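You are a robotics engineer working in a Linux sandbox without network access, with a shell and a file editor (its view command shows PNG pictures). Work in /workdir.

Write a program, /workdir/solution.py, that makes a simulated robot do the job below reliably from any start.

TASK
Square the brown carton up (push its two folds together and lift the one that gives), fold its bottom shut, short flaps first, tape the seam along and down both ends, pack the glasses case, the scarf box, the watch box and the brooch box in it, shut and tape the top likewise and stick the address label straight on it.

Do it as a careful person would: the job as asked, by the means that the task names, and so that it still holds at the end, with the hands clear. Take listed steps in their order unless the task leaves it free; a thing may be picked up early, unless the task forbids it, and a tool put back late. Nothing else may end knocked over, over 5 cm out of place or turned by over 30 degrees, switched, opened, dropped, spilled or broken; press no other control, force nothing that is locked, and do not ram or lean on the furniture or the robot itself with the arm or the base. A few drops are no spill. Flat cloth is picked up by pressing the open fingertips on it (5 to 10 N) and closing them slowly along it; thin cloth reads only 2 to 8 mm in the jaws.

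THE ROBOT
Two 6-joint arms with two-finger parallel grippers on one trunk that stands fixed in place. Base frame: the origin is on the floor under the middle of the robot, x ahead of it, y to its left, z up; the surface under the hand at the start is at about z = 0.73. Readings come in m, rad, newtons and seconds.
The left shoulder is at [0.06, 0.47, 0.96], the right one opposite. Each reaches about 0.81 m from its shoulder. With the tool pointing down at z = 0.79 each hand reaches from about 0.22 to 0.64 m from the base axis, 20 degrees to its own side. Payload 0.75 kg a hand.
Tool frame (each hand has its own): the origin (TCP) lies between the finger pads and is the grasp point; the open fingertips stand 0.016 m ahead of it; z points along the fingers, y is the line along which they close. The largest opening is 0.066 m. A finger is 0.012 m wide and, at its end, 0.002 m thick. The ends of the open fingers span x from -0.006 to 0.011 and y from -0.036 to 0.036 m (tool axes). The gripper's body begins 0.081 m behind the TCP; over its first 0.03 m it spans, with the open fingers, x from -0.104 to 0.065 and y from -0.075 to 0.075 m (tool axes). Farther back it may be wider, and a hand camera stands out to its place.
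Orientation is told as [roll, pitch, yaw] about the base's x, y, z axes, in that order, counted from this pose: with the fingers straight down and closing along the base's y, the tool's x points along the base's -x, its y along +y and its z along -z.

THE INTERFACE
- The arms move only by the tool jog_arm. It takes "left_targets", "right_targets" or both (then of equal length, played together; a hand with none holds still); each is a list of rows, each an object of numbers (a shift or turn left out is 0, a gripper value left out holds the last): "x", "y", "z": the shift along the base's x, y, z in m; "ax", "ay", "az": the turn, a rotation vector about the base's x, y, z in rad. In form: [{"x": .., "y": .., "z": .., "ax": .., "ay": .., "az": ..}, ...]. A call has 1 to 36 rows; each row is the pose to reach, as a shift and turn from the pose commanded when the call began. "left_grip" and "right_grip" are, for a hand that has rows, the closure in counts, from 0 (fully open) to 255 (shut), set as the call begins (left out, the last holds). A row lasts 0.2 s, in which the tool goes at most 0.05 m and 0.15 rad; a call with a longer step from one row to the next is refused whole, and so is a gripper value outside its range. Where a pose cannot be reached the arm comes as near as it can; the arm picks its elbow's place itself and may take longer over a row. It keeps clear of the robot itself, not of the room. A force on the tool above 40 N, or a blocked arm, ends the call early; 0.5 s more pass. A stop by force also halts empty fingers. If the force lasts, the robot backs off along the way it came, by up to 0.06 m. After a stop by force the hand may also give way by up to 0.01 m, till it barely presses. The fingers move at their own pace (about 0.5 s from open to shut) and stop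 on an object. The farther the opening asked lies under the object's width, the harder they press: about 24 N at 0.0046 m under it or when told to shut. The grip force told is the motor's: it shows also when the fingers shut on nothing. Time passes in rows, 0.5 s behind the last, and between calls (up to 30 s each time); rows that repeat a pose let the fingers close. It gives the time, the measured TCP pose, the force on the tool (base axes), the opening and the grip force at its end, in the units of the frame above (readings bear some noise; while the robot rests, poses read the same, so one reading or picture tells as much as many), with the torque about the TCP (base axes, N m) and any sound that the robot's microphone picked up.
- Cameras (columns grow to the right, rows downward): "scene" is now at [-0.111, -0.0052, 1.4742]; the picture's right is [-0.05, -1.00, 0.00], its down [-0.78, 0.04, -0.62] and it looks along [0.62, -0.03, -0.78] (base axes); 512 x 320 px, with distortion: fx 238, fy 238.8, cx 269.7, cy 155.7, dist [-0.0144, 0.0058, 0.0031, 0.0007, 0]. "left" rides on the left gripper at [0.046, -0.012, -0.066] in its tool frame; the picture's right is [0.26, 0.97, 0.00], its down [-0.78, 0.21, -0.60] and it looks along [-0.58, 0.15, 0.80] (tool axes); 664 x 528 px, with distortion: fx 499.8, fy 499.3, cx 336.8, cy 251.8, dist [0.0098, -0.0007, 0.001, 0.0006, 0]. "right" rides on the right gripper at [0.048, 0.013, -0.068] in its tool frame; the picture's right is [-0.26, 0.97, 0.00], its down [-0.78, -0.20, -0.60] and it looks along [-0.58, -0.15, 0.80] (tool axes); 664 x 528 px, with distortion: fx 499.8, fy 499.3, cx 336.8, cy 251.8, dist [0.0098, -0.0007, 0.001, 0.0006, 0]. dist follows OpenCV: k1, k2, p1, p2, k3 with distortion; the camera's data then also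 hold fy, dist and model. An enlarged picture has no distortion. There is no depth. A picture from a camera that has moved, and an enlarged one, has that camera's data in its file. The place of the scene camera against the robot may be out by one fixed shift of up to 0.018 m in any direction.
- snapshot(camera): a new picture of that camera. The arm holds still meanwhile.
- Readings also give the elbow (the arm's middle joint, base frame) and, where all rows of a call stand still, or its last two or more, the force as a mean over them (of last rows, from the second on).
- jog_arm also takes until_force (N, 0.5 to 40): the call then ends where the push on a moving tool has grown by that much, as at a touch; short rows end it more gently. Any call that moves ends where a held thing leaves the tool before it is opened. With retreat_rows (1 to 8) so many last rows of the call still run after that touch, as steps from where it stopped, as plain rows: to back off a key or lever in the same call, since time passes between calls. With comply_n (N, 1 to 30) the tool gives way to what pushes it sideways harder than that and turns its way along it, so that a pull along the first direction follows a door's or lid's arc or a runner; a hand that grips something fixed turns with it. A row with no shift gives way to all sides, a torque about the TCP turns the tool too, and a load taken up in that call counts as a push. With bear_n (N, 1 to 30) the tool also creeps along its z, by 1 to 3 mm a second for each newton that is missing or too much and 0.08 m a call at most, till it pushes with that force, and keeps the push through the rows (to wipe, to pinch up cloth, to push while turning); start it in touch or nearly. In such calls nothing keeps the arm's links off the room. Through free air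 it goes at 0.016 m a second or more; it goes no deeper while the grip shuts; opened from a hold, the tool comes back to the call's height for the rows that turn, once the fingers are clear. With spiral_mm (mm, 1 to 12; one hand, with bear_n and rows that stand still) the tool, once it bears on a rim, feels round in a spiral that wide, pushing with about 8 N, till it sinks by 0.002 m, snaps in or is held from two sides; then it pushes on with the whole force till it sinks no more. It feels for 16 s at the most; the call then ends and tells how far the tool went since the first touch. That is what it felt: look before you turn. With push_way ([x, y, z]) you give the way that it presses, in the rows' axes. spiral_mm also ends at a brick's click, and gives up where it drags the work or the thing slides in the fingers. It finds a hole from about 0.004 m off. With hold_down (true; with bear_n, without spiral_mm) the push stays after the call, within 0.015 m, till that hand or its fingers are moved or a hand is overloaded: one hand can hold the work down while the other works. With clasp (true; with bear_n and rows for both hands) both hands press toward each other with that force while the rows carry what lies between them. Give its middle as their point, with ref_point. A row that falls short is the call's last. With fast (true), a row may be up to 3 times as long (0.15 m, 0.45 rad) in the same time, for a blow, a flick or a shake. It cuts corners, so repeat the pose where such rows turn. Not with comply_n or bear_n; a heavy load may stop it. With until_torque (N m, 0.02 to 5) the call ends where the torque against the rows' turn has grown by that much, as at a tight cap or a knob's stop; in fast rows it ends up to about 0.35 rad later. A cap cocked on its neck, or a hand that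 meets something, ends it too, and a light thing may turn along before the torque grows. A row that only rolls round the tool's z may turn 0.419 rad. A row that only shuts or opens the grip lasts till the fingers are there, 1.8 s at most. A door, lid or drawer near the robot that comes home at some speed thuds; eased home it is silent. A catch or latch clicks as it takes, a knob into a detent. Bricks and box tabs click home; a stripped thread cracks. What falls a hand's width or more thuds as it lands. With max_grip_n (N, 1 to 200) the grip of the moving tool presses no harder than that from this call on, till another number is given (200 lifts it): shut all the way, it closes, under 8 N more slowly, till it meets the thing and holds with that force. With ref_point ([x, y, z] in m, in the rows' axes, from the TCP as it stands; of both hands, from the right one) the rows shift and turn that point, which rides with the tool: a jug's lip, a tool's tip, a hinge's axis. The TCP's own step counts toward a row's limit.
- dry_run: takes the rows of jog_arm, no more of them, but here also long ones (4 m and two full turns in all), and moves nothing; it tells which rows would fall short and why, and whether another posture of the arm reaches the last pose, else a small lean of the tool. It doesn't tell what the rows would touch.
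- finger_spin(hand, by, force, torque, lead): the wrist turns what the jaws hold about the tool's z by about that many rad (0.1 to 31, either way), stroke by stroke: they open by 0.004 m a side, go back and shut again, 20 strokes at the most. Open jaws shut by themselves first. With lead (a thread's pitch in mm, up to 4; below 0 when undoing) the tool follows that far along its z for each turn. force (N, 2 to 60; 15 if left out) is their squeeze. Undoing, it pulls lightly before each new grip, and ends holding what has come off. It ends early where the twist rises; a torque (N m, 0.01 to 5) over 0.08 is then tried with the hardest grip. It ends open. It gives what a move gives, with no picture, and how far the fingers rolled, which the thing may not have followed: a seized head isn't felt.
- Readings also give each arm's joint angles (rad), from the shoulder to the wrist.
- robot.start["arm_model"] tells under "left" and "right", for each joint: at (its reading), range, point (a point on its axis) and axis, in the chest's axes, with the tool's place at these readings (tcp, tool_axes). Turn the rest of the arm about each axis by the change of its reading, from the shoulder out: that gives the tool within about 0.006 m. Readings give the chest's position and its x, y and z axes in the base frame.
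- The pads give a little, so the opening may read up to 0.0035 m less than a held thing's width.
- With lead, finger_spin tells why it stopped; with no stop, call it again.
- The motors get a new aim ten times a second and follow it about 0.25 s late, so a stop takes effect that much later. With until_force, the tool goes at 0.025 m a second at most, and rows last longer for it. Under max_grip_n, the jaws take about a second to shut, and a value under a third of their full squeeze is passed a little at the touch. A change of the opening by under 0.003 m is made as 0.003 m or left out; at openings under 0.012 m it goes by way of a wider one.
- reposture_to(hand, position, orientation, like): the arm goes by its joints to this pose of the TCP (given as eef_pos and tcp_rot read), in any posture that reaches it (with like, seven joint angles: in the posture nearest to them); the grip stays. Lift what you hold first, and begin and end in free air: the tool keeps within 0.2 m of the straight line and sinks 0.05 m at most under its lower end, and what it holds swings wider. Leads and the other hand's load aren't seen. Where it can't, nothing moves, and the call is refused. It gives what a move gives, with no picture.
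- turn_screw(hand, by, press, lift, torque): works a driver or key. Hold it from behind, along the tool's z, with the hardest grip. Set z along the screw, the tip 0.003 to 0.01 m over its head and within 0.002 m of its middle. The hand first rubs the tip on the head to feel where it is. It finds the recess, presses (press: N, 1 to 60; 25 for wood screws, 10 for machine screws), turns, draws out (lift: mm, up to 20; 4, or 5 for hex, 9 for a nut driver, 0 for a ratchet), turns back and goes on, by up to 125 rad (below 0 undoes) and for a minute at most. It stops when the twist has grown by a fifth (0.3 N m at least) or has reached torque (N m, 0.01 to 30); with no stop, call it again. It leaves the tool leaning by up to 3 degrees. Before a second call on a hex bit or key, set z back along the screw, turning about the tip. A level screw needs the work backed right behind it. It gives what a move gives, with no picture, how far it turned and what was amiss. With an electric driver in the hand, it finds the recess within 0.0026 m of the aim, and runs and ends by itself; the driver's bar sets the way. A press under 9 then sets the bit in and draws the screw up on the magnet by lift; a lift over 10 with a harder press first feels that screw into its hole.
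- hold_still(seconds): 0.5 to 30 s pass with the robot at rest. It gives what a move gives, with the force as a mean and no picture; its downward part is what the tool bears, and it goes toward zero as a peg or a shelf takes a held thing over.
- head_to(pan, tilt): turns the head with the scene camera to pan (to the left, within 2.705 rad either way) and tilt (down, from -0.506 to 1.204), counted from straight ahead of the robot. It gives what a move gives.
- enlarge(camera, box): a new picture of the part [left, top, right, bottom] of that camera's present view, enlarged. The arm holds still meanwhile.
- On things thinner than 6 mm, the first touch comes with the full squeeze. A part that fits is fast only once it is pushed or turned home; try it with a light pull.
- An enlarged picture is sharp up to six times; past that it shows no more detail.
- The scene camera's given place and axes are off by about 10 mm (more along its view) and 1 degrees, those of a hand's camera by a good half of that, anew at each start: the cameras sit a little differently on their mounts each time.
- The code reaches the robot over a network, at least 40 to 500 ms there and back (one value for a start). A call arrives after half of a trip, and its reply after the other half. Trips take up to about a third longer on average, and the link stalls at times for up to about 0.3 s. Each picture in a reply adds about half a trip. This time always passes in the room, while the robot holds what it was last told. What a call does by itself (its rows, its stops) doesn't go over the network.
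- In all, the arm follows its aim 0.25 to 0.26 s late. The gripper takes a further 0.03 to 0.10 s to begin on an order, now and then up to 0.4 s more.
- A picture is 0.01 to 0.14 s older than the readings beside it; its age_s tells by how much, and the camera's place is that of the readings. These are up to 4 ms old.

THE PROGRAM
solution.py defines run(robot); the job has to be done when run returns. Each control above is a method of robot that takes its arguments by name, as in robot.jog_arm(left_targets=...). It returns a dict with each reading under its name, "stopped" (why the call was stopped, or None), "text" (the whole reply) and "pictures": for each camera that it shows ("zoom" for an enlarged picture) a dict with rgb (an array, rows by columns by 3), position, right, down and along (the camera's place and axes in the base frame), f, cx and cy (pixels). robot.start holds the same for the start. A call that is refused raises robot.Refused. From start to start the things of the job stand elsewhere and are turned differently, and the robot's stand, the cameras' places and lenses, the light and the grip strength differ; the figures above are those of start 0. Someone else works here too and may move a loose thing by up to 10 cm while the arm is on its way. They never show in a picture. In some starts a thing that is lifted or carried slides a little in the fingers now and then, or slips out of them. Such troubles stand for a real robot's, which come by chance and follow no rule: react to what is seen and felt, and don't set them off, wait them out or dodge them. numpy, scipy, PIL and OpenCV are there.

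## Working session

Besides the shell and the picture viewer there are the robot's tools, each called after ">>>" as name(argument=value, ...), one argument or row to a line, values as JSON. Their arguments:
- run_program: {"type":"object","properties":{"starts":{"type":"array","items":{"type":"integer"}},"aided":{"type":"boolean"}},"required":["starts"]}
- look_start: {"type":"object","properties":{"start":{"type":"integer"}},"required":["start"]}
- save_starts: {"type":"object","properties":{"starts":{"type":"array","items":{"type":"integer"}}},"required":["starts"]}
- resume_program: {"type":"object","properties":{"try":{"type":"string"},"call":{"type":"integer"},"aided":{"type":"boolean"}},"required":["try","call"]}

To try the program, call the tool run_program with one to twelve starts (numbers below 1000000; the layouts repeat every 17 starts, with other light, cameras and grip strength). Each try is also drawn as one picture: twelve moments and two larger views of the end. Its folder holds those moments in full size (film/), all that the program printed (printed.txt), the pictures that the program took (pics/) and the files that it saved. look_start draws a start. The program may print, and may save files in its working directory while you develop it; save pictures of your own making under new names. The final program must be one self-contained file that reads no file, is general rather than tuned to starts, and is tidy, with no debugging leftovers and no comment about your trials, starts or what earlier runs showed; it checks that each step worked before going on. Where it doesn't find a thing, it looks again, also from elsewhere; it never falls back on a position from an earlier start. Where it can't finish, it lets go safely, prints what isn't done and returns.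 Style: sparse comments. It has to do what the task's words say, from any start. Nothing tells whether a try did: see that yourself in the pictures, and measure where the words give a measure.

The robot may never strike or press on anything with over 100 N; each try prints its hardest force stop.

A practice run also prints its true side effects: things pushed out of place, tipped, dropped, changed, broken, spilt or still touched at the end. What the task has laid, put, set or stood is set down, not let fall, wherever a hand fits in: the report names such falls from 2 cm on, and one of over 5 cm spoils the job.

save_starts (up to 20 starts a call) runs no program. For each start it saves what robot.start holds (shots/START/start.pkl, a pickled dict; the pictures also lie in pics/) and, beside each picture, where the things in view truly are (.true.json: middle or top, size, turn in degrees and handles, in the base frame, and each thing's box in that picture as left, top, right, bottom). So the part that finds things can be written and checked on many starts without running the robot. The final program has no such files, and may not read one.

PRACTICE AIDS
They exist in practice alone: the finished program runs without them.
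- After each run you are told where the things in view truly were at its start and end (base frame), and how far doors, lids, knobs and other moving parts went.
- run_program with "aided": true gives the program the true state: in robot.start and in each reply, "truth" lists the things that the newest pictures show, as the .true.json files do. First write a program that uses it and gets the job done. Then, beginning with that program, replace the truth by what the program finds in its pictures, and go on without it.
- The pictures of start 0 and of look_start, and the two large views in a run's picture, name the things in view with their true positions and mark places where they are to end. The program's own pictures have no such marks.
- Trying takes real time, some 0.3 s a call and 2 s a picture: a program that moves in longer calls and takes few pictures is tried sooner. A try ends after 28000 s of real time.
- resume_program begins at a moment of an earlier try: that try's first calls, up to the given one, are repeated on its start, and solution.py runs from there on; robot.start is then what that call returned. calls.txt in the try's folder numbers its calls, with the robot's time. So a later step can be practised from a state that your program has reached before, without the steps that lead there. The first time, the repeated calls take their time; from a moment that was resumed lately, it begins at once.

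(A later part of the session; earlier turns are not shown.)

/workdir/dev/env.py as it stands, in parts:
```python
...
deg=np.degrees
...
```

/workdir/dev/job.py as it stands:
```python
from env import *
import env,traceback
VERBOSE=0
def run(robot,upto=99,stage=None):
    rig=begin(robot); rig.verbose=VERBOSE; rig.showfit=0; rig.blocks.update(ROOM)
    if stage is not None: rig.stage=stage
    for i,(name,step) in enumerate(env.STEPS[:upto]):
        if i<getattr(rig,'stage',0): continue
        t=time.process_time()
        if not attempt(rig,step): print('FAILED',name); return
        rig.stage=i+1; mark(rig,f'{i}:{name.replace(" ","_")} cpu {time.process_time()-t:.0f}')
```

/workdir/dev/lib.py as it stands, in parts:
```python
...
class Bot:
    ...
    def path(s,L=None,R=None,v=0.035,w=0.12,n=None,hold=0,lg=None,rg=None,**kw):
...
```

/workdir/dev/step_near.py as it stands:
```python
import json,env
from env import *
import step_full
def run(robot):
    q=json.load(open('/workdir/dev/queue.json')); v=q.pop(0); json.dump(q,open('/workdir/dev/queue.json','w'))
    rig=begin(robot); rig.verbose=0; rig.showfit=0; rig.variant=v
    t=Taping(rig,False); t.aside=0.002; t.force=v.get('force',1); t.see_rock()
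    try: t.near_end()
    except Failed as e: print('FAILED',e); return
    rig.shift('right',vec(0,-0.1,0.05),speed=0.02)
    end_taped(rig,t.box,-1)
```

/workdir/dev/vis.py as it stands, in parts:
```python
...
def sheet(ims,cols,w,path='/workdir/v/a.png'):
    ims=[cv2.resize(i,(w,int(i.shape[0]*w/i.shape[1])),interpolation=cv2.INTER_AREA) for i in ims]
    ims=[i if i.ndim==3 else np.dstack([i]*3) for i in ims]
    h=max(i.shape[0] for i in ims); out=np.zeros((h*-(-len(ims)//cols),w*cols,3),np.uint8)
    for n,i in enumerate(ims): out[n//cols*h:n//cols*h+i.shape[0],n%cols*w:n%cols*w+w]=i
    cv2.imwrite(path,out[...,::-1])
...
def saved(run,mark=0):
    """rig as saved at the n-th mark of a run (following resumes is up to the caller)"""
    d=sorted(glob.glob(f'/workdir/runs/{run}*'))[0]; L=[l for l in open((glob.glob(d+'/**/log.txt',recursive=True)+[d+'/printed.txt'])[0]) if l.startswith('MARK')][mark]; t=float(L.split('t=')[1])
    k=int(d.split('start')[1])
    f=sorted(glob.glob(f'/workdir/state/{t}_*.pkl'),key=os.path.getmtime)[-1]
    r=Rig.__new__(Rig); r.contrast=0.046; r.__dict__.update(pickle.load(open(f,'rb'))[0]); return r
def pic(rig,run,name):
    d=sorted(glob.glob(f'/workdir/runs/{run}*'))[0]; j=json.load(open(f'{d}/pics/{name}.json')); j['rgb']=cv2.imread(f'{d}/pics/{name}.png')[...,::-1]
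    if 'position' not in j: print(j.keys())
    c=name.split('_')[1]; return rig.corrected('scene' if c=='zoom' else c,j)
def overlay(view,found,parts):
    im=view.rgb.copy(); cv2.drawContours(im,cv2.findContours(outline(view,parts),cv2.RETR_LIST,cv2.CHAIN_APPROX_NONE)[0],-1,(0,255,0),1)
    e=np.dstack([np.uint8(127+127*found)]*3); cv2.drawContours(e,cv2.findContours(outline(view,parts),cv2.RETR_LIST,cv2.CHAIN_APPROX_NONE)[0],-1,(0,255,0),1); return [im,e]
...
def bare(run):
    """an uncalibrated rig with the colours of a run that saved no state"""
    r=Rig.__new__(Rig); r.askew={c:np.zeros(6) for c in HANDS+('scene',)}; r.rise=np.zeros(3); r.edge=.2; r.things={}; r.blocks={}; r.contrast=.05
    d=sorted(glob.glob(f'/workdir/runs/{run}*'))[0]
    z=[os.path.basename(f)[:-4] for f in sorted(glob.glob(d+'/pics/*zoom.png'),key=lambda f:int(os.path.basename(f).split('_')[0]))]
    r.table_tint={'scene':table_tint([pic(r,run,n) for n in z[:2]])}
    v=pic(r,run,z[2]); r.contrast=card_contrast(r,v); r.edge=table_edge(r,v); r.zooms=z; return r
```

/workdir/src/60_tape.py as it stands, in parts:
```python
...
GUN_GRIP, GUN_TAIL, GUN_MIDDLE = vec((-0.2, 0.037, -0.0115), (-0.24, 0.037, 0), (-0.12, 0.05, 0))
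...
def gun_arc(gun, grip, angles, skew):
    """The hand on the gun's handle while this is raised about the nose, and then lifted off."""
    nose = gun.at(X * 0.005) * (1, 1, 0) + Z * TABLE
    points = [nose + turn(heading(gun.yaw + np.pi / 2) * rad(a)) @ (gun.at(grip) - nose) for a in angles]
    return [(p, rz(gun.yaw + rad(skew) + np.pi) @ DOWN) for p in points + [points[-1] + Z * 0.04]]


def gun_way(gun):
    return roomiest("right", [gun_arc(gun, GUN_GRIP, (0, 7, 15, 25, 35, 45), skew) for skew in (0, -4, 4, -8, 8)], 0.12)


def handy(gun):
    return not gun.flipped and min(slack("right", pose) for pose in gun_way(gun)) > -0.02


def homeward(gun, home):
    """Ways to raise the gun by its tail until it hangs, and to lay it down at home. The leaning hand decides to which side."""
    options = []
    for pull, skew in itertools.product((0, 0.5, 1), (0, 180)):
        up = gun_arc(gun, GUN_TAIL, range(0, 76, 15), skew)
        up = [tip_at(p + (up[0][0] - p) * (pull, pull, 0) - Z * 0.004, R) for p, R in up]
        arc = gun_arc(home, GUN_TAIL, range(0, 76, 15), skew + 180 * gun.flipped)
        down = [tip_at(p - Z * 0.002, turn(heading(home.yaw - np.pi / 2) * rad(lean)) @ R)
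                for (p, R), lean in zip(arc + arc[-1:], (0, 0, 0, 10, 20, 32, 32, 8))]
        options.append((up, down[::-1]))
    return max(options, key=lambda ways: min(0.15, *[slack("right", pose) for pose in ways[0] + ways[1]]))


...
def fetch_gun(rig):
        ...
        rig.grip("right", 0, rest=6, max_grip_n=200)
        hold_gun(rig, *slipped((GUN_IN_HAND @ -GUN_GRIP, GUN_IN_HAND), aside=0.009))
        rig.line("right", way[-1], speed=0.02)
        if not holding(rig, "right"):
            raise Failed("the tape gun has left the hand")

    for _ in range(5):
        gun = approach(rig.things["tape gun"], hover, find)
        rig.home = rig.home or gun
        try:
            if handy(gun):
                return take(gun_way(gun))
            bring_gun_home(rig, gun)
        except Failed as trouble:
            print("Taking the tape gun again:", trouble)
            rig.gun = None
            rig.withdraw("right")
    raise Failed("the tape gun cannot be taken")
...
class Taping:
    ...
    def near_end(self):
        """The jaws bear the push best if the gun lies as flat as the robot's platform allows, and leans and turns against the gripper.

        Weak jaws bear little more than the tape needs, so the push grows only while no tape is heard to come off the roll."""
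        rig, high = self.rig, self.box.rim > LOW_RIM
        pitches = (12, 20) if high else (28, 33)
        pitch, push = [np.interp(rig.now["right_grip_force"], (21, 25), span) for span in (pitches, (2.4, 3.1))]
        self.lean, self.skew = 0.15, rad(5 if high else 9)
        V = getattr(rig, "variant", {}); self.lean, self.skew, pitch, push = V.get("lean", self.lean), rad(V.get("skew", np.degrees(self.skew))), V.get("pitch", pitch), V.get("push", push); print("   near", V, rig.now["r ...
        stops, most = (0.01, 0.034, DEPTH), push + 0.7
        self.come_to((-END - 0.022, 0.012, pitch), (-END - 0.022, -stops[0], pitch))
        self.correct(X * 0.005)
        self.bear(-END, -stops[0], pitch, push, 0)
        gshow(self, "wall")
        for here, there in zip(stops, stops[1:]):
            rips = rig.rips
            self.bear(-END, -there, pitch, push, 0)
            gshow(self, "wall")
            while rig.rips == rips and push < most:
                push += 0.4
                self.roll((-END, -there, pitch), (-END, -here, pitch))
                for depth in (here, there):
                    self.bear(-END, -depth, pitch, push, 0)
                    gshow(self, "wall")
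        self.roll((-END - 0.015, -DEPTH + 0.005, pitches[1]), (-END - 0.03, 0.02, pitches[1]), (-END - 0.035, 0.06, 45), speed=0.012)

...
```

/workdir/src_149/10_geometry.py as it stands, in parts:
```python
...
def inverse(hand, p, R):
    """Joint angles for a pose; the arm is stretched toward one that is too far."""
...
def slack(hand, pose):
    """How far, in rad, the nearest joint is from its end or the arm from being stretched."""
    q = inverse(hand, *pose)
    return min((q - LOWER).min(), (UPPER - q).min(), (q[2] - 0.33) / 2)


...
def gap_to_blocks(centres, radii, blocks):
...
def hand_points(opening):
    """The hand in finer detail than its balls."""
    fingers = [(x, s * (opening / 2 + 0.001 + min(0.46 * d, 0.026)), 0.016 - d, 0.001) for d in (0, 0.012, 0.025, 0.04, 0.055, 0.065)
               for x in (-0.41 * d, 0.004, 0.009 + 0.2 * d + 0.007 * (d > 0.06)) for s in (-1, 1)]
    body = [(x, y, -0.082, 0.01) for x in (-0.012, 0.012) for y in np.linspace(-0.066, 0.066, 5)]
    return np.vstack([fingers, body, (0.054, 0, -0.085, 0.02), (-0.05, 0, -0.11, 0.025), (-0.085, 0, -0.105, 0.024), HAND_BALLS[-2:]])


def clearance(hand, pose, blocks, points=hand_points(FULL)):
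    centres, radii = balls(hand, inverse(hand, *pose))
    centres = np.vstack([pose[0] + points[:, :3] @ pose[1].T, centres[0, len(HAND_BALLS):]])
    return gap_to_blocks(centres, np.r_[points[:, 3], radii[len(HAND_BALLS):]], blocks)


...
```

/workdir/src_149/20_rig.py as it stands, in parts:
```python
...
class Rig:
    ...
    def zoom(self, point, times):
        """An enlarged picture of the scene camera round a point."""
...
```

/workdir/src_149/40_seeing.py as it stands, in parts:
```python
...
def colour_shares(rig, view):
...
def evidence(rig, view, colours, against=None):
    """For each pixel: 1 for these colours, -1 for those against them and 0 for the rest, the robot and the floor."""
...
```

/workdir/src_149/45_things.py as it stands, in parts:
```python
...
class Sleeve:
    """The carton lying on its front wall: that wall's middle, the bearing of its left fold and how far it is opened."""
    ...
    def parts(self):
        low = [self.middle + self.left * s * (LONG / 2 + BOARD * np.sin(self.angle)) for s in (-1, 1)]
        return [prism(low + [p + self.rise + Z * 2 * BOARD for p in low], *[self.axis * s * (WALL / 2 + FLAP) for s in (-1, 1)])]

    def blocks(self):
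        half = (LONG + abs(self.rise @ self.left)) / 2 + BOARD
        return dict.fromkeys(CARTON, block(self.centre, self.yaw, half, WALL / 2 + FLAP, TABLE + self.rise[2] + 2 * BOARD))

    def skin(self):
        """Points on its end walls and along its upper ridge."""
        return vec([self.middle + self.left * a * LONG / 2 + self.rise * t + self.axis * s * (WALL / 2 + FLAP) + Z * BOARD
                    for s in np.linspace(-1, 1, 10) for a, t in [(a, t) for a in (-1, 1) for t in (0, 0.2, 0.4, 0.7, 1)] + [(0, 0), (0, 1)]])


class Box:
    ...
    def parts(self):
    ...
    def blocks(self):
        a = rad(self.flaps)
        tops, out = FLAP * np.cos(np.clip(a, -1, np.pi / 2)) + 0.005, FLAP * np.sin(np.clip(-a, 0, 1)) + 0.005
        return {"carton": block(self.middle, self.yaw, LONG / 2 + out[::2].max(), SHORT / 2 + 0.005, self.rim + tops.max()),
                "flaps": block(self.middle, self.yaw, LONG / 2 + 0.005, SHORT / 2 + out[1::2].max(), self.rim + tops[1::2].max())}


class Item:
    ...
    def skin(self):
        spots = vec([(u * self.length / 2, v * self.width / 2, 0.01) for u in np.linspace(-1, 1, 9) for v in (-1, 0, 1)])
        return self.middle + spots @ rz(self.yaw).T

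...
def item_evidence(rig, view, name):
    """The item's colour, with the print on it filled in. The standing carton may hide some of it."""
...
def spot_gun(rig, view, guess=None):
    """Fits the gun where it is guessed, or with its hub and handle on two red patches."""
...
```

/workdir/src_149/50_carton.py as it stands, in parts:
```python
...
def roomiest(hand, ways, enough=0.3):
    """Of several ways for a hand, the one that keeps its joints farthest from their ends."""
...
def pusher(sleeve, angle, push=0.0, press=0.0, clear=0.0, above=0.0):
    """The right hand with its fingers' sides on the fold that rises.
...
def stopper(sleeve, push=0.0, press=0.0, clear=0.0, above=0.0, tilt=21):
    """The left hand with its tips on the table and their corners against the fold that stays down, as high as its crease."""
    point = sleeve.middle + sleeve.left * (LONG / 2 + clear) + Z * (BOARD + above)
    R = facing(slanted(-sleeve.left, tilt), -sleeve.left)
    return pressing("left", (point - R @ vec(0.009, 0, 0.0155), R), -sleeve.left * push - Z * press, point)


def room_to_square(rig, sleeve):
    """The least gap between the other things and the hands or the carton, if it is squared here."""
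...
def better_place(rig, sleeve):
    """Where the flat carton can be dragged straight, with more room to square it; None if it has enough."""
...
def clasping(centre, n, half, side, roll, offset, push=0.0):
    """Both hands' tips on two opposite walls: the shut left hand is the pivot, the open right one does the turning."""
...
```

```bash
cd /workdir; cat dev/vis.py | head -60; cat src/10_geometry.py | sed -n 60,215p; cat runs/149_start150/pics/285_zoom.json | head -c 600
```

```text
import sys; sys.path.insert(0,'/workdir/dev')
from env import *
import env
def data(k): return pickle.load(open(f'/workdir/data/{k}.pkl','rb'))
def sheet(ims,cols,w,path='/workdir/v/a.png'):
    ims=[cv2.resize(i,(w,int(i.shape[0]*w/i.shape[1])),interpolation=cv2.INTER_AREA) for i in ims]
    ims=[i if i.ndim==3 else np.dstack([i]*3) for i in ims]
    h=max(i.shape[0] for i in ims); out=np.zeros((h*-(-len(ims)//cols),w*cols,3),np.uint8)
    for n,i in enumerate(ims): out[n//cols*h:n//cols*h+i.shape[0],n%cols*w:n%cols*w+w]=i
    cv2.imwrite(path,out[...,::-1])
import json
def saved(run,mark=0):
    """rig as saved at the n-th mark of a run (following resumes is up to the caller)"""
    d=sorted(glob.glob(f'/workdir/runs/{run}*'))[0]; L=[l for l in open((glob.glob(d+'/**/log.txt',recursive=True)+[d+'/printed.txt'])[0]) if l.startswith('MARK')][mark]; t=float(L.split('t=')[1])
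    k=int(d.split('start')[1])
    f=sorted(glob.glob(f'/workdir/state/{t}_*.pkl'),key=os.path.getmtime)[-1]
    r=Rig.__new__(Rig); r.contrast=0.046; r.__dict__.update(pickle.load(open(f,'rb'))[0]); return r
def pic(rig,run,name):
    d=sorted(glob.glob(f'/workdir/runs/{run}*'))[0]; j=json.load(open(f'{d}/pics/{name}.json')); j['rgb']=cv2.imread(f'{d}/pics/{name}.png')[...,::-1]
    if 'position' not in j: print(j.keys())
    c=name.split('_')[1]; return rig.corrected('scene' if c=='zoom' else c,j)
def overlay(view,found,parts):
    im=view.rgb.copy(); cv2.drawContours(im,cv2.findContours(outline(view,parts),cv2.RETR_LIST,cv2.CHAIN_APPROX_NONE)[0],-1,(0,255,0),1)
    e=np.dstack([np.uint8(127+127*found)]*3); cv2.drawContours(e,cv2.findContours(outline(view,parts),cv2.RETR_LIST,cv2.CHAIN_APPROX_NONE)[0],-1,(0,255,0),1); return [im,e]
def marks(run):
    d=sorted(glob.glob(f'/workdir/runs/{run}*'))[0]
    return [(l.split()[1],int(l.split('call ')[1].split()[0])) for l in open(d+'/log.txt') if l.startswith('MARK')]
def zoom_before(run,call,back=0):
    """name of the last enlarged picture up to that call (whole runs only)"""
    d=sorted(glob.glob(f'/workdir/runs/{run}*'))[0]
    n=sum(1 for l in open(d+'/calls.txt') if 'enlarge' in l and int(l.split()[0])<=call)
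    return os.path.basename(sorted(glob.glob(d+'/pics/*zoom.png'),key=lambda f:int(os.path.basename(f).split('_')[0]))[n-1-back])[:-4]
def bare(run):
    """an uncalibrated rig with the colours of a run that saved no state"""
    r=Rig.__new__(Rig); r.askew={c:np.zeros(6) for c in HANDS+('scene',)}; r.rise=np.zeros(3); r.edge=.2; r.things={}; r.blocks={}; r.contrast=.05
    d=sorted(glob.glob(f'/workdir/runs/{run}*'))[0]
    z=[os.path.basename(f)[:-4] for f in sorted(glob.glob(d+'/pics/*zoom.png'),key=lambda f:int(os.path.basename(f).split('_')[0]))]
    r.table_tint={'scene':table_tint([pic(r,run,n) for n in z[:2]])}
    v=pic(r,run,z[2]); r.contrast=card_contrast(r,v); r.edge=table_edge(r,v); r.zooms=z; return r
    R[..., axis, axis] = 1
    R[..., i, i] = R[..., j, j] = np.cos(a)
    R[..., j, i] = np.sin(a)
    R[..., i, j] = -np.sin(a)
    return R


def rx(a):
    return spin(0, a)


def ry(a):
    return spin(1, a)


def rz(a):
    return spin(2, a)


def facing(z, x):
    """Tool axes with the fingers along z and the tool's x as near x as can be."""
    z = unit(z)
    x = unit(x - z * (x @ z))
    return np.c_[x, np.cross(z, x), z]


def slanted(way, degrees):
    """Downward, leaning by so many degrees toward a level way."""
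    return unit(way) * np.sin(rad(degrees)) - Z * np.cos(rad(degrees))


def tip_at(point, R):
    return point - 0.016 * R[:, 2], R


def between(a, b, t):
    return a[0] + (b[0] - a[0]) * t, turn(rotvec(b[1] @ a[1].T) * t) @ a[1]


# Arm kinematics

LOWER = vec(-3.0, -1.8, 0.035, -2.92, 0.15, -2.92)
UPPER = vec(3.0, 1.2217, 3.106, 2.92, 2.199, 2.92)
STIFFNESS = vec(62, 220, 200, 20, 40, 15)
SAG = vec(0, 0.035, 0.03, 0.07, 0.035, 0)
FRICTION = vec(2.4, 0, 4.4, 3.3, 4.3, 3) / 1000
LOAD_FRICTION = vec(0, 0.027, 0.0086, 0, 0, 0)
UPPER_ARM = vec(0.0595, 0, 0.3)


def shoulder(hand):
    return vec(0.06, 0.47 * SIDE[hand], 0.96)


def chain(hand, q):
    """TCP, tool axes, elbow and wrist for one or many sets of joint angles."""
    q, s = np.asarray(q), -SIDE[hand]
    R = rz(s * q[..., 0]) @ ry(q[..., 1])
    elbow = shoulder(hand) + R @ UPPER_ARM
    R = R @ ry(q[..., 2])
    wrist = elbow + 0.3 * R[..., 2]
    R = R @ rz(s * q[..., 3]) @ ry(q[..., 4]) @ rz(s * q[..., 5])
    return wrist + 0.2 * R[..., 2], R, elbow, wrist


def forward(hand, q):
    return chain(hand, q)[:2]


def inverse(hand, p, R):
    """Joint angles for a pose; the arm is stretched toward one that is too far."""
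    w = p - 0.2 * R[:, 2] - shoulder(hand)
    link, kink = norm(UPPER_ARM), np.arctan2(UPPER_ARM[0], UPPER_ARM[2])
    bend = np.arccos(np.clip((w @ w - link ** 2 - 0.09) / (0.6 * link), -1, 1))
    lean = np.arctan2(norm(w[:2]), w[2]) - np.arctan2(0.3 * np.sin(bend), link + 0.3 * np.cos(bend))
    M = (rz(bearing(w)) @ ry(lean + bend)).T @ R
    s = -SIDE[hand]
    return vec(s * bearing(w), lean - kink, bend + kink, s * np.arctan2(M[1, 2], M[0, 2]),
               np.arccos(np.clip(M[2, 2], -1, 1)), s * np.arctan2(M[2, 1], -M[2, 0]))


def slack(hand, pose):
    """How far, in rad, the nearest joint is from its end or the arm from being stretched."""
    q = inverse(hand, *pose)
    return min((q - LOWER).min(), (UPPER - q).min(), (q[2] - 0.33) / 2)


def levers(hand, q, local):
    """How a point on the tool moves with each joint."""
    p, R = forward(hand, q + np.eye(7, 6) * 1e-5)
    points = p + R @ local
    return (points[:6] - points[6]) / 1e-5


def pressing(hand, pose, force, point):
    """The pose to command so that the soft arm, held at this pose, exerts this force at a point."""
    q = inverse(hand, *pose)
    return forward(hand, q + levers(hand, q, pose[1].T @ (point - pose[0])) @ force / STIFFNESS)


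# Clearance: the arm is a set of balls, the room a set of upright boxes

HAND_BALLS = vec([(0, s * y, z, r) for s in (-1, 1) for y, z, r in
                  ((0.028, 0.006, 0.012), (0.034, -0.02, 0.018), (0.04, -0.05, 0.026), (0.05, -0.1, 0.03))]
                 + [(0, 0, -0.1, 0.035), (-0.05, 0, -0.1, 0.03), (-0.08, 0, -0.1, 0.028),
                    (0.046, 0, -0.072, 0.024), (0, 0, -0.15, 0.042), (0, 0, -0.2, 0.042)])


def balls(hand, q, load=()):
    p, R, elbow, wrist = chain(hand, np.atleast_2d(q))
    local = np.vstack([HAND_BALLS, *load])
    t = np.linspace(0, 0.85, 6)[:, None]
    centres = np.concatenate([p[:, None] + np.einsum("nij,kj->nki", R, local[:, :3]),
                              elbow[:, None] + t * (wrist - elbow)[:, None]], 1)
    return centres, np.r_[local[:, 3], np.full(len(t), 0.04)]


def block(centre, yaw, half_x, half_y, top):
    return vec(centre[0], centre[1], yaw, half_x, half_y, top)


def gap_to_blocks(centres, radii, blocks):
    b = vec(blocks)
    d = centres[..., None, :2] - b[:, :2]
    c, s = np.cos(b[:, 2]), np.sin(b[:, 2])
    out = np.stack([abs(d[..., 0] * c + d[..., 1] * s) - b[:, 3], abs(d[..., 1] * c - d[..., 0] * s) - b[:, 4],
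                    centres[..., None, 2] - b[:, 5]])
    gap = np.linalg.norm(np.maximum(out, 0), axis=0) + np.minimum(out.max(0), 0)
    return (gap.min(-1) - radii).min(-1)


def hand_points(opening):
    """The hand in finer detail than its balls."""
    fingers = [(x, s * (opening / 2 + 0.001 + min(0.46 * d, 0.026)), 0.016 - d, 0.001) for d in (0, 0.012, 0.025, 0.04, 0.055, 0.065)
               for x in (-0.41 * d, 0.004, 0.009 + 0.2 * d + 0.007 * (d > 0.06)) for s in (-1, 1)]
    body = [(x, y, -0.082, 0.01) for x in (-0.012, 0.012) for y in np.linspace(-0.066, 0.066, 5)]
    return np.vstack([fingers, body, (0.054, 0, -0.085, 0.02), (-0.05, 0, -0.11, 0.025), (-0.085, 0, -0.105, 0.024), HAND_BALLS[-2:]])


def clearance(hand, pose, blocks, points=hand_points(FULL)):
    centres, radii = balls(hand, inverse(hand, *pose))
    centres = np.vstack([pose[0] + points[:, :3] @ pose[1].T, centres[0, len(HAND_BALLS):]])
    return gap_to_blocks(centres, np.r_[points[:, 3], radii[len(HAND_BALLS):]], blocks)


def gap_between(a, b):
    d = np.linalg.norm(a[0][:, :, None] - b[0][:, None], axis=-1) - a[1][:, None] - b[1]
    return d.min((1, 2))


def joint_line(points, step):
    out = [points[0][None]]
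        n = int(abs(b - a).max() / step) + 1
        out.append(a + (b - a) * np.arange(1, n + 1)[:, None] / n)
    return np.vstack(out)
{"position": [-0.1099, -0.0146, 1.4771], "right": [-0.1495, -0.9888, 0.0], "down": [-0.7554, 0.1142, -0.6452], "along": [0.6379, -0.0965, -0.764], "f": 894.4, "cx": -112.3, "cy": 176.1, "age_s": 0.029}
```

```bash
cd /workdir; cat > dev/t60.py <<'E'
from vis import *
run='149_start150'; r=bare(run); print(r.zooms[:16])
home=next(g for g in (spot_gun(r,pic(r,run,n)) for n in r.zooms[9:14]) if g)
g=spot_gun(r,pic(r,run,'285_zoom'))
for t in (home,g): print(t.middle,deg(t.yaw),handy(t),[round(slack('right',p),2) for p in gun_way(t)],inverse('right',*gun_way(t)[0]),inverse('right',*gun_way(t)[-1]))
up,down=homeward(g,home)
for p in up+down: print(p[0],inverse('right',*p),round(slack('right',p),2))
for yaw in (-30,-15,0,15,30):
    print('yaw',yaw)
    for x in np.arange(.6,.39,-.03): print(round(x,2),''.join('#' if handy(Gun((x,y),rad(yaw))) else '.' for y in np.arange(-.36,-.64,-.02)))
E
cd dev; python t60.py
```

```text
['007_zoom', '008_zoom', '047_zoom', '049_zoom', '050_zoom', '051_zoom', '052_zoom', '053_zoom', '054_zoom', '055_zoom', '056_zoom', '059_zoom', '065_zoom', '068_zoom', '087_zoom', '088_zoom']
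[ 0.531 -0.465  0.759] 12.005346328638492 True [np.float64(0.15), np.float64(0.15), np.float64(0.14), np.float64(0.13), np.float64(0.13), np.float64(0.12), np.float64(0.12)] [-0.02   0.664  1.693  0.     0.785  2.773] [0.012 0.599 1.13  0.    1.414 2.805]
[ 0.45  -0.498  0.759] -9.211608468343643 True [np.float64(-0.01), np.float64(-0.01), np.float64(-0.01), np.float64(-0.01), np.float64(-0.02), np.float64(-0.02), np.float64(-0.02)] [-0.086  0.489  2.063  0.     0.59  -2.927] [-0.098  0.315  1.594  0.     1.233 -2.94 ]
[ 0.38  -0.495  0.771] [-0.077  0.343  2.222  0.     0.577  0.084] 0.43
[ 0.395 -0.497  0.833] [-0.081  0.207  2.129  0.     0.805  0.08 ] 0.66
[ 0.426 -0.502  0.89 ] [-0.087  0.176  1.94   0.     1.026  0.073] 0.8
[ 0.471 -0.509  0.936] [-0.095  0.243  1.671  0.     1.227  0.065] 0.67
[ 0.525 -0.518  0.969] [-0.103  0.398  1.323  0.     1.421  0.058] 0.5
[ 0.586 -0.528  0.986] [-0.11   0.659  0.827  0.     1.655  0.051] 0.25
[ 0.586 -0.528  1.026] [-0.11   0.703  0.613  0.     1.826  0.051] 0.14
[ 0.667 -0.444  1.028] [ 0.035  0.945  0.196  0.025  1.863 -0.166] -0.07
[ 0.661 -0.445  1.026] [ 0.005  0.506  1.058  0.125  1.031 -0.238] 0.36
[ 0.661 -0.445  0.986] [ 0.005  0.516  1.176  0.137  0.905 -0.259] 0.42
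[ 0.604 -0.457  0.97 ] [-0.004  0.436  1.299  0.083  1.066 -0.241] 0.48
[ 0.552 -0.468  0.938] [-0.012  0.39   1.452  0.042  1.129 -0.237] 0.56
[ 0.511 -0.477  0.892] [-0.016  0.415  1.563  0.     1.163 -0.226] 0.62
[ 0.48  -0.484  0.835] [-0.033  0.418  1.774  0.     0.95  -0.242] 0.72
[ 0.464 -0.487  0.773] [-0.042  0.515  1.873  0.     0.754 -0.252] 0.6
yaw -30
0.6 ##########.....
0.57 ###############
0.54 ###############
0.51 ###############
0.48 ###############
0.45 ###############
0.42 ##############.
yaw -15
0.6 ..######.......
0.57 ###########...#
0.54 ##########....#
0.51 ##########...##
0.48 ##########...##
0.45 #########...###
0.42 #########...###
yaw 0
0.6 ...............
0.57 ####...########
0.54 ####...########
0.51 ####...########
0.48 ####...########
0.45 ####...########
0.42 ####...########
yaw 15
0.6 ...............
0.57 .##############
0.54 .##############
0.51 .##############
0.48 .##############
0.45 ..#############
0.42 ..#############
yaw 30
0.6 .....###.......
0.57 ###############
0.54 ###############
0.51 ###############
0.48 ###############
0.45 ###############
0.42 ###############
```

```bash
cd /workdir; cat > dev/step.py <<'E'
import job,env
from env import *
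def run(robot):
    job.run(robot,upto=1)
E
python - <<'E'
s=open('/workdir/src/60_tape.py').read()
def rep(a,b):
    global s
    assert s.count(a)==1,a
    s=s.replace(a,b)
rep("for skew in (0, -4, 4, -8, 8)], 0.12)","for skew in skews], 0.12)")
rep('''def gun_way(gun):
    return roomiest("right", [gun_arc(gun, GUN_GRIP, (0, 7, 15, 25, 35, 45), skew) for skew in skews], 0.12)
''','''def gun_way(gun):
    """Where the wrist cannot roll far enough, the jaws close askew and turn the gun."""
    for skews in ((0, -4, 4, -8, 8), (-11, 11, -14, 14)):
        way = roomiest("right", [gun_arc(gun, GUN_GRIP, (0, 7, 15, 25, 35, 45), skew) for skew in skews], 0.12)
        if min(slack("right", pose) for pose in way) > -0.02:
            break
    return way
''')
rep("for pull, skew in itertools.product((0, 0.5, 1), (0, 180)):","for first, pull, skew in itertools.product((8, 20, 32), (0, 0.5, 1), (0, 180)):")
rep("(0, 0, 0, 10, 20, 32, 32, 8))]","(0, 0, 0, 10, 20, 32, 32, first))]")
rep('''        rig.home = rig.home or gun
''','''        rig.home = rig.home or next(filter(handy, (Gun(gun.middle - X * back, gun.yaw) for back in np.arange(0, 0.12, 0.025))), gun)
''')
rep("self.lean, self.skew = 0.15, rad(5 if high else 9)","self.lean, self.skew = 0.28, rad(12 if high else 14)")
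open('/workdir/src/60_tape.py','w').write(s)
E
cd dev; python t60.py | sed -n 2,60p
```

```text
[ 0.531 -0.465  0.759] 12.005346328638492 True [np.float64(0.15), np.float64(0.15), np.float64(0.14), np.float64(0.13), np.float64(0.13), np.float64(0.12), np.float64(0.12)] [-0.02   0.664  1.693  0.     0.785  2.773] [0.012 0.599 1.13  0.    1.414 2.805]
[ 0.45  -0.498  0.759] -9.211608468343643 True [np.float64(-0.01), np.float64(-0.01), np.float64(-0.01), np.float64(-0.01), np.float64(-0.02), np.float64(-0.02), np.float64(-0.02)] [-0.086  0.489  2.063  0.     0.59  -2.927] [-0.098  0.315  1.594  0.     1.233 -2.94 ]
[ 0.38  -0.495  0.771] [-0.077  0.343  2.222  0.     0.577  0.084] 0.43
[ 0.387 -0.496  0.833] [-0.079  0.187  2.16   0.     0.794  0.082] 0.64
[ 0.403 -0.498  0.89 ] [-0.082  0.109  2.033  0.     1.     0.078] 0.85
[ 0.425 -0.502  0.936] [-0.087  0.103  1.867  0.     1.172  0.074] 0.77
[ 0.452 -0.506  0.969] [-0.092  0.153  1.683  0.     1.305  0.068] 0.68
[ 0.483 -0.511  0.986] [-0.097  0.241  1.501  0.     1.4    0.063] 0.59
[ 0.483 -0.511  1.026] [-0.097  0.226  1.387  0.     1.528  0.063] 0.53
[ 0.661 -0.445  1.026] [ 0.005  0.506  1.058  0.125  1.031 -0.238] 0.36
[ 0.661 -0.445  1.026] [ 0.005  0.506  1.058  0.125  1.031 -0.238] 0.36
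[ 0.661 -0.445  0.986] [ 0.005  0.516  1.176  0.137  0.905 -0.259] 0.42
[ 0.604 -0.457  0.97 ] [-0.004  0.436  1.299  0.083  1.066 -0.241] 0.48
[ 0.552 -0.468  0.938] [-0.012  0.39   1.452  0.042  1.129 -0.237] 0.56
[ 0.511 -0.477  0.892] [-0.016  0.415  1.563  0.     1.163 -0.226] 0.62
[ 0.48  -0.484  0.835] [-0.033  0.418  1.774  0.     0.95  -0.242] 0.72
[ 0.464 -0.487  0.773] [-0.042  0.515  1.873  0.     0.754 -0.252] 0.6
yaw -30
0.6 ##########.....
0.57 ###############
0.54 ###############
0.51 ###############
0.48 ###############
0.45 ###############
0.42 ###############
yaw -15
0.6 ..######.......
0.57 ###############
0.54 ###############
0.51 ###############
0.48 ###############
0.45 ###############
0.42 ###############
yaw 0
0.6 ...............
0.57 ###############
0.54 ###############
0.51 ###############
0.48 ###############
0.45 ###############
0.42 ###############
yaw 15
0.6 ...............
0.57 ###############
0.54 ###############
0.51 ###############
0.48 ###############
0.45 ###############
0.42 ###############
yaw 30
0.6 .....###.......
0.57 ###############
0.54 ###############
0.51 ###############
0.48 ###############
0.45 ###############
0.42 ###############
```

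>>> run_program(
  starts=[148],
  aided=true,
)

```text
start 148: the program ran to its end; ended at 96 s after 59 calls; force stops 0; side effects: none; picture: runs/153_start148/film.png
truly, at the start (base frame, m): brown carton middle [0.526, -0.181, 0.732], turned -92.0 degrees; glasses case middle [0.4, 0.048, 0.748], turned -96.0 degrees; brown carton inside top [0.481, -0.18, 0.818], turned -92.0 degrees; scarf box middle [0.484, 0.027, 0.745], turned -84.0 degrees; watch box middle [0.38, 0.186, 0.75], turned -165.0 degrees; brooch box middle [0.299, 0.089, 0.744], turned -105.0 degrees; address label middle [0.593, 0.072, 0.805], turned -73.0 degrees; brown carton back bottom flap middle [0.426, -0.348, 0.742], turned to 0.0 degrees (shut 90.0, open 0.0); brown carton front bottom flap middle [0.432, -0.178, 0.732], turned to 0.0 degrees (shut 90.0, open 0.0); brown carton left bottom flap middle [0.437, -0.143, 0.739], turned to 0.0 degrees (shut 90.0, open 0.0); brown carton back wall middle [0.519, -0.351, 0.742], turned to 178.0 degrees (shut 90.0, open 0.0); brown carton left wall middle [0.527, -0.146, 0.739], turned to 2.0 degrees (shut 90.0, open 0.0); brown carton back top flap middle [0.613, -0.354, 0.742], turned to 0.0 degrees (shut 90.0, open 0.0); brown carton front top flap middle [0.619, -0.185, 0.732], turned to 0.0 degrees (shut 90.0, open 0.0); brown carton left top flap middle [0.617, -0.149, 0.739], turned to 0.0 degrees (shut 90.0, open 0.0); phone bridge middle [0.517, 0.245, 0.747], turned -90.0 degrees
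truly, at the end (base frame, m): brown carton middle [0.526, -0.181, 0.732], turned -92.0 degrees; glasses case middle [0.4, 0.048, 0.748], turned -96.0 degrees; brown carton inside top [0.481, -0.18, 0.818], turned -92.0 degrees; scarf box middle [0.484, 0.027, 0.745], turned -84.0 degrees; watch box middle [0.38, 0.186, 0.75], turned -165.0 degrees; brooch box middle [0.299, 0.089, 0.744], turned -105.0 degrees; address label middle [0.593, 0.072, 0.805], turned -73.0 degrees; battery pack middle [0.342, 0.44, 0.753], turned -86.0 degrees; purple turntable middle [0.332, 0.605, 0.739], turned -90.0 degrees; red tape gun middle [0.472, -0.598, 0.759], turned 9.0 degrees; side rail middle [0.517, 0.462, 0.747], turned -90.0 degrees; side rail middle [0.517, 0.412, 0.747], turned -90.0 degrees; light bar middle [0.517, 0.361, 0.752], turned 0.0 degrees; bar rest middle [0.517, 0.35, 0.736], turned -90.0 degrees; light bar middle [0.517, 0.309, 0.752], turned 0.0 degrees; brown carton right bottom flap middle [0.428, -0.383, 0.735], turned to -0.0 degrees (shut 90.0, open 0.0)
truly, parts that move: brown carton back bottom flap turns from 90 (shut) to 0 (open) degrees: 0 at the start, 0 to 0 on the way, 0 at the end; brown carton front bottom flap turns from 90 (shut) to 0 (open) degrees: 0 at the start, 0 to 0 on the way, 0 at the end; brown carton left bottom flap turns from 90 (shut) to 0 (open) degrees: 0 at the start, 0 to 0 on the way, 0 at the end; brown carton back wall turns from 90 (shut) to 0 (open) degrees: 178 at the start, 178 to 178 on the way, 178 at the end; brown carton left wall turns from 90 (shut) to 0 (open) degrees: 2 at the start, 2 to 2 on the way, 2 at the end; brown carton back top flap turns from 90 (shut) to 0 (open) degrees: 0 at the start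, 0 to 0 on the way, 0 at the end; brown carton front top flap turns from 90 (shut) to 0 (open) degrees: 0 at the start, 0 to 0 on the way, 0 at the end; brown carton left top flap turns from 90 (shut) to 0 (open) degrees: 0 at the start, 0 to 0 on the way, 0 at the end
MARK 0:find_the_things cpu 15 call 59 t=95.8
```

```bash
cd /workdir; cat > dev/t61.py <<'E'
from vis import *
r=saved('153_start148',0); s=r.things['carton']
print(s.middle,deg(s.yaw),r.edge,r.rise)
for k,b in r.blocks.items(): print(k,b)
def terms(rig,sleeve):
    others = rig.others("table", *CARTON)
    upright = clasping(sleeve.middle + Z * 0.11 - sleeve.axis * 0.02, sleeve.left, LONG / 2 + 0.03, -sleeve.axis, np.eye(3), 0 * Z)
    reach = [slack("left", stopper(sleeve, clear=-0.01)), *[slack(h, upright[h]) for h in HANDS],
             *[slack("right", pusher(sleeve, *at)) for at in ((2,), (135,), (82, 0, 0, 0, 0.07))]]
    return vec(reach),vec(clearance("left", stopper(sleeve, clear=0.008), others, hand_points(0.012)),
               clearance("right", pusher(sleeve, 2, clear=0.008), others, hand_points(0.03)),
               *[gap_to_blocks(Sleeve(sleeve.middle, sleeve.yaw, rad(a)).skin(), 0, others) for a in (2, 20, 45, 90, 135)],
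               (sleeve.middle[0] - rig.edge - 0.085) * 0.2)
print(room_to_square(r,s),terms(r,s)); b=better_place(r,s); print(b and b.middle)
for a in (0,.02,.07): p=stopper(s,0,0,.006,a); print(p[0],slack('left',p),inverse('left',*p))
E
cd dev; python t61.py
```

```text
[ 0.528 -0.187  0.73 ] 84.81512774375264 0.256 [-0.    -0.    -0.001]
table [0.   0.   0.   3.   3.   0.73]
platform [-0.81  0.    0.    1.    1.    0.85]
mast [-1.    0.    0.    1.    0.25  2.  ]
left base [0.06 0.47 0.   0.06 0.06 0.98]
right base [ 0.06 -0.47  0.    0.06  0.06  0.98]
back [1.936 0.    0.    1.    3.    2.   ]
carton [ 0.52  -0.272  1.48   0.208  0.136  0.743]
flaps [ 0.52  -0.272  1.48   0.208  0.136  0.743]
glasses case [0.407 0.047 1.459 0.072 0.025 0.766]
scarf box [ 0.485  0.025 -1.488  0.062  0.015  0.782]
watch box [0.385 0.185 0.26  0.033 0.027 0.77 ]
brooch box [ 0.303  0.086 -0.256  0.025  0.025  0.758]
address label [0.6   0.071 0.296 0.061 0.042 0.809]
feeder [0.625 0.078 0.296 0.06  0.06  0.805]
roll [ 0.51  -0.586  0.165  0.053  0.036  0.788]
roll's sides [ 0.51  -0.586  0.165  0.036  0.053  0.788]
nose [ 0.592 -0.612 -0.335  0.05   0.022  0.788]
handle [ 0.391 -0.63   0.165  0.064  0.012  0.776]
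clutter 1 [ 0.85   0.434 -1.571  0.01   0.102  0.99 ]
clutter 4 [ 0.728 -0.34  -1.571  0.02   0.016  0.758]
clutter 5 [ 0.782 -0.248 -1.571  0.224  0.102  0.99 ]
clutter 6 [ 0.778  0.492 -1.571  0.064  0.102  0.99 ]
clutter 8 [ 0.658  0.234 -1.571  0.062  0.01   0.758]
clutter 13 [ 0.534  0.466 -1.571  0.01   0.074  0.758]
clutter 14 [ 0.534  0.418 -1.571  0.01   0.074  0.758]
clutter 15 [ 0.534  0.246 -1.571  0.026  0.082  0.758]
clutter 16 [ 0.51   0.153 -1.466  0.034  0.061  0.758]
clutter 17 [ 0.516  0.534 -1.571  0.022  0.08   0.758]
clutter 18 [ 0.538  0.366 -1.571  0.01   0.102  0.758]
clutter 19 [ 0.538  0.314 -1.571  0.01   0.102  0.758]
clutter 22 [ 0.365 -0.13  -0.071  0.007  0.066  0.758]
clutter 23 [ 0.366  0.304 -0.1    0.01   0.061  0.758]
clutter 27 [ 0.342 -0.11  -0.048  0.009  0.074  0.758]
clutter 30 [ 0.362  0.448 -1.494  0.025  0.047  0.758]
clutter 32 [ 0.314  0.26  -1.571  0.088  0.01   0.758]
-0.025583550810838736 (array([-0.196,  0.142,  0.313,  0.565,  0.434,  0.454]), array([-0.015,  0.003,  0.006,  0.006,  0.006,  0.006, -0.   ,  0.037]))
None
[ 0.5   -0.011  0.747] -0.19646720526238126 [0.742 1.418 0.196 0.299 1.31  2.177]
[ 0.5   -0.011  0.765] -0.1662255349427444 [0.742 1.388 0.196 0.297 1.339 2.186]
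[ 0.499 -0.01   0.811] -0.09063897493604878 [0.742 1.312 0.196 0.293 1.412 2.208]
```

```bash
cd /workdir; cat src/40_seeing.py; cat > dev/t62.py <<'E'
from vis import *
run='153_start148'; r=saved(run,0)
z=[os.path.basename(f)[:-4] for f in sorted(glob.glob(f'/workdir/runs/{run}/pics/*zoom.png'))]; print(z, r.table_tint, r.contrast)
v=pic(r,run,z[2]); s=colour_shares(r,v); print(list(s))
e=evidence(r,v,['table','carton'])
v2=pic(r,run,z[5]); f=item_evidence(r,v2,'scarf box')
sheet([v.rgb,np.uint8(127+127*e),np.uint8(255*s['white']),np.uint8(255*s['table'])]+overlay(v2,f,r.things['scarf box'].parts()),2,800)
E
cd dev; python t62.py
```

```text
# Seeing: a thing is a set of convex parts, and it is where their outline covers most of its colour

# log(red / green) and log(blue / green), counted from those of the table
TINTS = {"table": (0, 0), "carton": (0.1, -0.12), "tape": (0.31, -0.68), "red": (0.9, 0.1), "white": (-0.13, 0.21),
         "glasses case": (-0.86, 0.18), "scarf box": (0.02, -0.69), "watch box": (-0.36, 0.61), "brooch box": (0.19, 0.28)}


def tint(rgb):
    r, g, b = np.moveaxis(np.log(rgb.astype(np.float32) + 4), -1, 0)
    return np.stack([r - g, b - g, np.maximum(np.maximum(r, g), b)], -1)


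def table_tint(views):
    """The table is the palest of the large warm areas."""
    grid = plane(vec(0.3, -0.6, TABLE), X * 0.006, Y * 0.006, 65, 170)
    t = np.vstack([tint(v.sample(grid)[v.sees(grid)]) for v in views])
    t = t[(abs(t[:, 0] - 0.18) < 0.2) & (abs(t[:, 0] - t[:, 1] - 0.5) < 0.3) & (t[:, 2] > 4.3)]
    warmth = t[:, 0] - t[:, 1]
    mode = np.percentile(warmth, 25)
    for _ in range(6):
        near = abs(warmth - mode) < 0.07
        mode = np.median(warmth[near])
    return np.median(t[near], 0)


def card_mix(rig, view):
    """The mix of the two tints that grain and shade change least, so that it tells card from table."""
    t = tint(cv2.GaussianBlur(view.rgb, (0, 0), 0.7)) - rig.table_tint[view.name]
    return cv2.GaussianBlur(t[..., 0] + 0.45 * t[..., 1], (0, 0), 1).astype(np.float32)


def card_contrast(rig, view):
    """The mix of the flat carton, which is the only large thing of its colour."""
    mix = view.sample(plane(vec(0.3, -0.42, TABLE), X * 0.004, Y * 0.004, 70, 100), card_mix(rig, view))
    return np.clip(np.median(np.r_[0.05, mix[(mix > 0.03) & (mix < 0.1)]]), 0.04, 0.075)


def colour_shares(rig, view):
    if view.shares is None:
        t = tint(cv2.GaussianBlur(view.rgb, (0, 0), 0.7)) - rig.table_tint[view.name]
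        d = np.linalg.norm(t[:, :, None, :2] - vec(list(TINTS.values())).astype(np.float32), axis=-1)
        shares = np.exp((d.min(-1, keepdims=True) - d) / 0.04)
        shares /= shares.sum(-1, keepdims=True)
        card = 0.5 + 0.5 * np.tanh((card_mix(rig, view) / rig.contrast - 0.54) / 0.2)
        shares[..., :2] = shares[..., :2].sum(-1, keepdims=True) * np.dstack([1 - card, card])
        grey = (d[..., list(TINTS).index("white")] < 0.25) & (t[..., 2] < -0.6)
        dark = cv2.dilate((grey | (t[..., 2] < -1.5)).astype(np.uint8), np.ones((3, 3), np.uint8))
        view.shares = dict(zip(TINTS, np.moveaxis(shares * (1 - dark[..., None]), -1, 0)))
        for pale in ("table", "white"):
            view.shares[pale] *= np.clip((t[..., 2] + 0.8) / 0.25, 0, 1)
    return view.shares


def evidence(rig, view, colours, against=None):
    """For each pixel: 1 for these colours, -1 for those against them and 0 for the rest, the robot and the floor."""
    shares = colour_shares(rig, view)
    against = [c for c in TINTS if c not in colours] if against is None else against
    found = sum(shares[c] for c in colours) - sum(shares[c] for c in against)
    if "carton" in colours:
        x = np.linspace(rig.edge + 0.002, rig.edge - 0.15, 2)
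        found[outline(view, [vec([(a, b, TABLE) for a in x for b in (-0.7, 0.4)])]) > 0] = 0
    return found.astype(np.float32)


def outline(view, parts):
    mask = np.zeros(view.rgb.shape[:2], np.uint8)
    uv = np.round(view.pixel(np.vstack(parts)) * 16).astype(np.int32)
    for points in np.split(uv, np.cumsum([len(p) for p in parts])[:-1]):
        cv2.fillConvexPoly(mask, cv2.convexHull(points), 1, shift=4)
    return mask


def fit(layers, start, spread, rounds=18, stay=0.0):
    """Layers are (view, evidence, shape). Gives the shapes' parameters that cover most evidence."""
    def worth(x):
        parts = {shape: shape(x) for _, _, shape in layers}
        total = 0.0
        for view, found, shape in layers:
            total += cv2.sumElems(cv2.copyTo(found, outline(view, parts[shape])))[0] * view.weight
        return total - stay * (((x - start) / spread) ** 2).sum()

    start, spread, rng = vec(start), vec(spread), np.random.default_rng(0)
    mean, scatter = start, np.eye(len(start))
    weights = np.log(12.5 / np.arange(1, 13)) / np.log(12.5 / np.arange(1, 13)).sum()
    for _ in range(rounds):
        steps = rng.standard_normal((20 + len(start), len(start))) @ np.linalg.cholesky(scatter).T
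        steps = np.vstack([steps, -steps])
        best = steps[np.argsort([-worth(mean + s * spread) for s in steps])[:12]]
        mean, scatter = mean + weights @ best * spread, 0.35 * scatter + 0.65 * (best.T * weights) @ best
    return mean


def likeness(view, found, parts):
    """How well an outline and the evidence agree, from 0 to 1, and which share of the outline is in view."""
    inside = outline(view, parts)
    reach = 2 * int(np.sqrt(inside.sum()) * 0.08 + 2) + 1
    ring = cv2.dilate(inside, np.ones((reach, reach), np.uint8)) > inside
    hit, miss, spill = found[inside > 0].clip(0).sum(), -found[inside > 0].clip(None, 0).sum(), found[ring].clip(0).sum()
    return hit / (hit + miss + spill + 1), (hit + miss) / (inside.sum() + 1) * view.sees(np.vstack(parts), 0).mean()


def edge_match(view, found, parts):
    """Which share of an outline has the colour just inside and not just outside, and which share of it can be judged."""
    pixels = view.focal[0] / norm(np.vstack(parts).mean(0) - view.place)
    inside = outline(view, parts)
    depth = (cv2.distanceTransform(inside, cv2.DIST_L2, 3) - cv2.distanceTransform(1 - inside, cv2.DIST_L2, 3)) / pixels
    votes = (found * np.sign(depth))[(abs(depth) > 0.003) & (abs(depth) < 0.012)]
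    return votes.clip(0).sum() / (abs(votes).sum() + 1), abs(votes).sum() / (len(votes) + 1) * view.sees(np.vstack(parts), 0).mean()


def patches(view, found, height, least):
    """The middles, at this height, of the patches of a colour that are at least so many square metres large."""
    mask = cv2.morphologyEx((found > 0.3).astype(np.uint8), cv2.MORPH_OPEN, np.ones((3, 3), np.uint8))
    _, _, stats, middles = cv2.connectedComponentsWithStats(mask)
    out = []
    for area, uv in sorted(zip(stats[1:, 4], middles[1:].tolist()), reverse=True):
        ray = view.axes @ np.r_[(uv - view.middle) / view.focal, 1]
        depth = (height - view.place[2]) / ray[2]
        if depth > 0 and area * (depth / view.focal[0]) ** 2 > least:
            out.append(view.place + ray * depth)
    return out


def prism(corners, *offsets):
    return np.vstack([vec(corners) + o for o in offsets])


def slab(middle, yaw, length, width, low, high):
    corners = [middle[:2] + (heading(yaw) * a * length + heading(yaw + np.pi / 2) * b * width)[:2] / 2 for a in (-1, 1) for b in (-1, 1)]
    return prism(np.c_[corners, np.zeros(4)], Z * low, Z * high)


def table_edge(rig, view):
    """How near the table comes, as far as it is seen."""
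    grid = plane(vec(0.15, -0.55, TABLE), X * 0.002, Y * 0.01, 130, 100)
    bright = tint(view.rgb)[..., 2] - rig.table_tint[view.name][2] > -0.45
    bare = view.sample(grid, evidence(rig, view, ["table"]) * bright) > 0.3
    share = (bare & view.sees(grid)).sum(1) / np.maximum(view.sees(grid).sum(1), 1)
    return 0.15 + 0.002 * np.argmax(share > 0.3)
['007_zoom', '008_zoom', '048_zoom', '050_zoom', '051_zoom', '052_zoom', '053_zoom', '054_zoom', '055_zoom', '056_zoom', '057_zoom', '058_zoom', '059_zoom', '060_zoom', '065_zoom', '066_zoom', '067_zoom', '068_zoom', '069_zoom', '071_zoom'] {'left': array([ 0.094, -0.168,  5.421], dtype=float32), 'right': array([ 0.123, -0.201,  5.549], dtype=float32), 'scene': array([ 0.027, -0.223,  5.557], dtype=float32)} 0.05464131
['table', 'carton', 'tape', 'red', 'white', 'glasses case', 'scarf box', 'watch box', 'brooch box']
```

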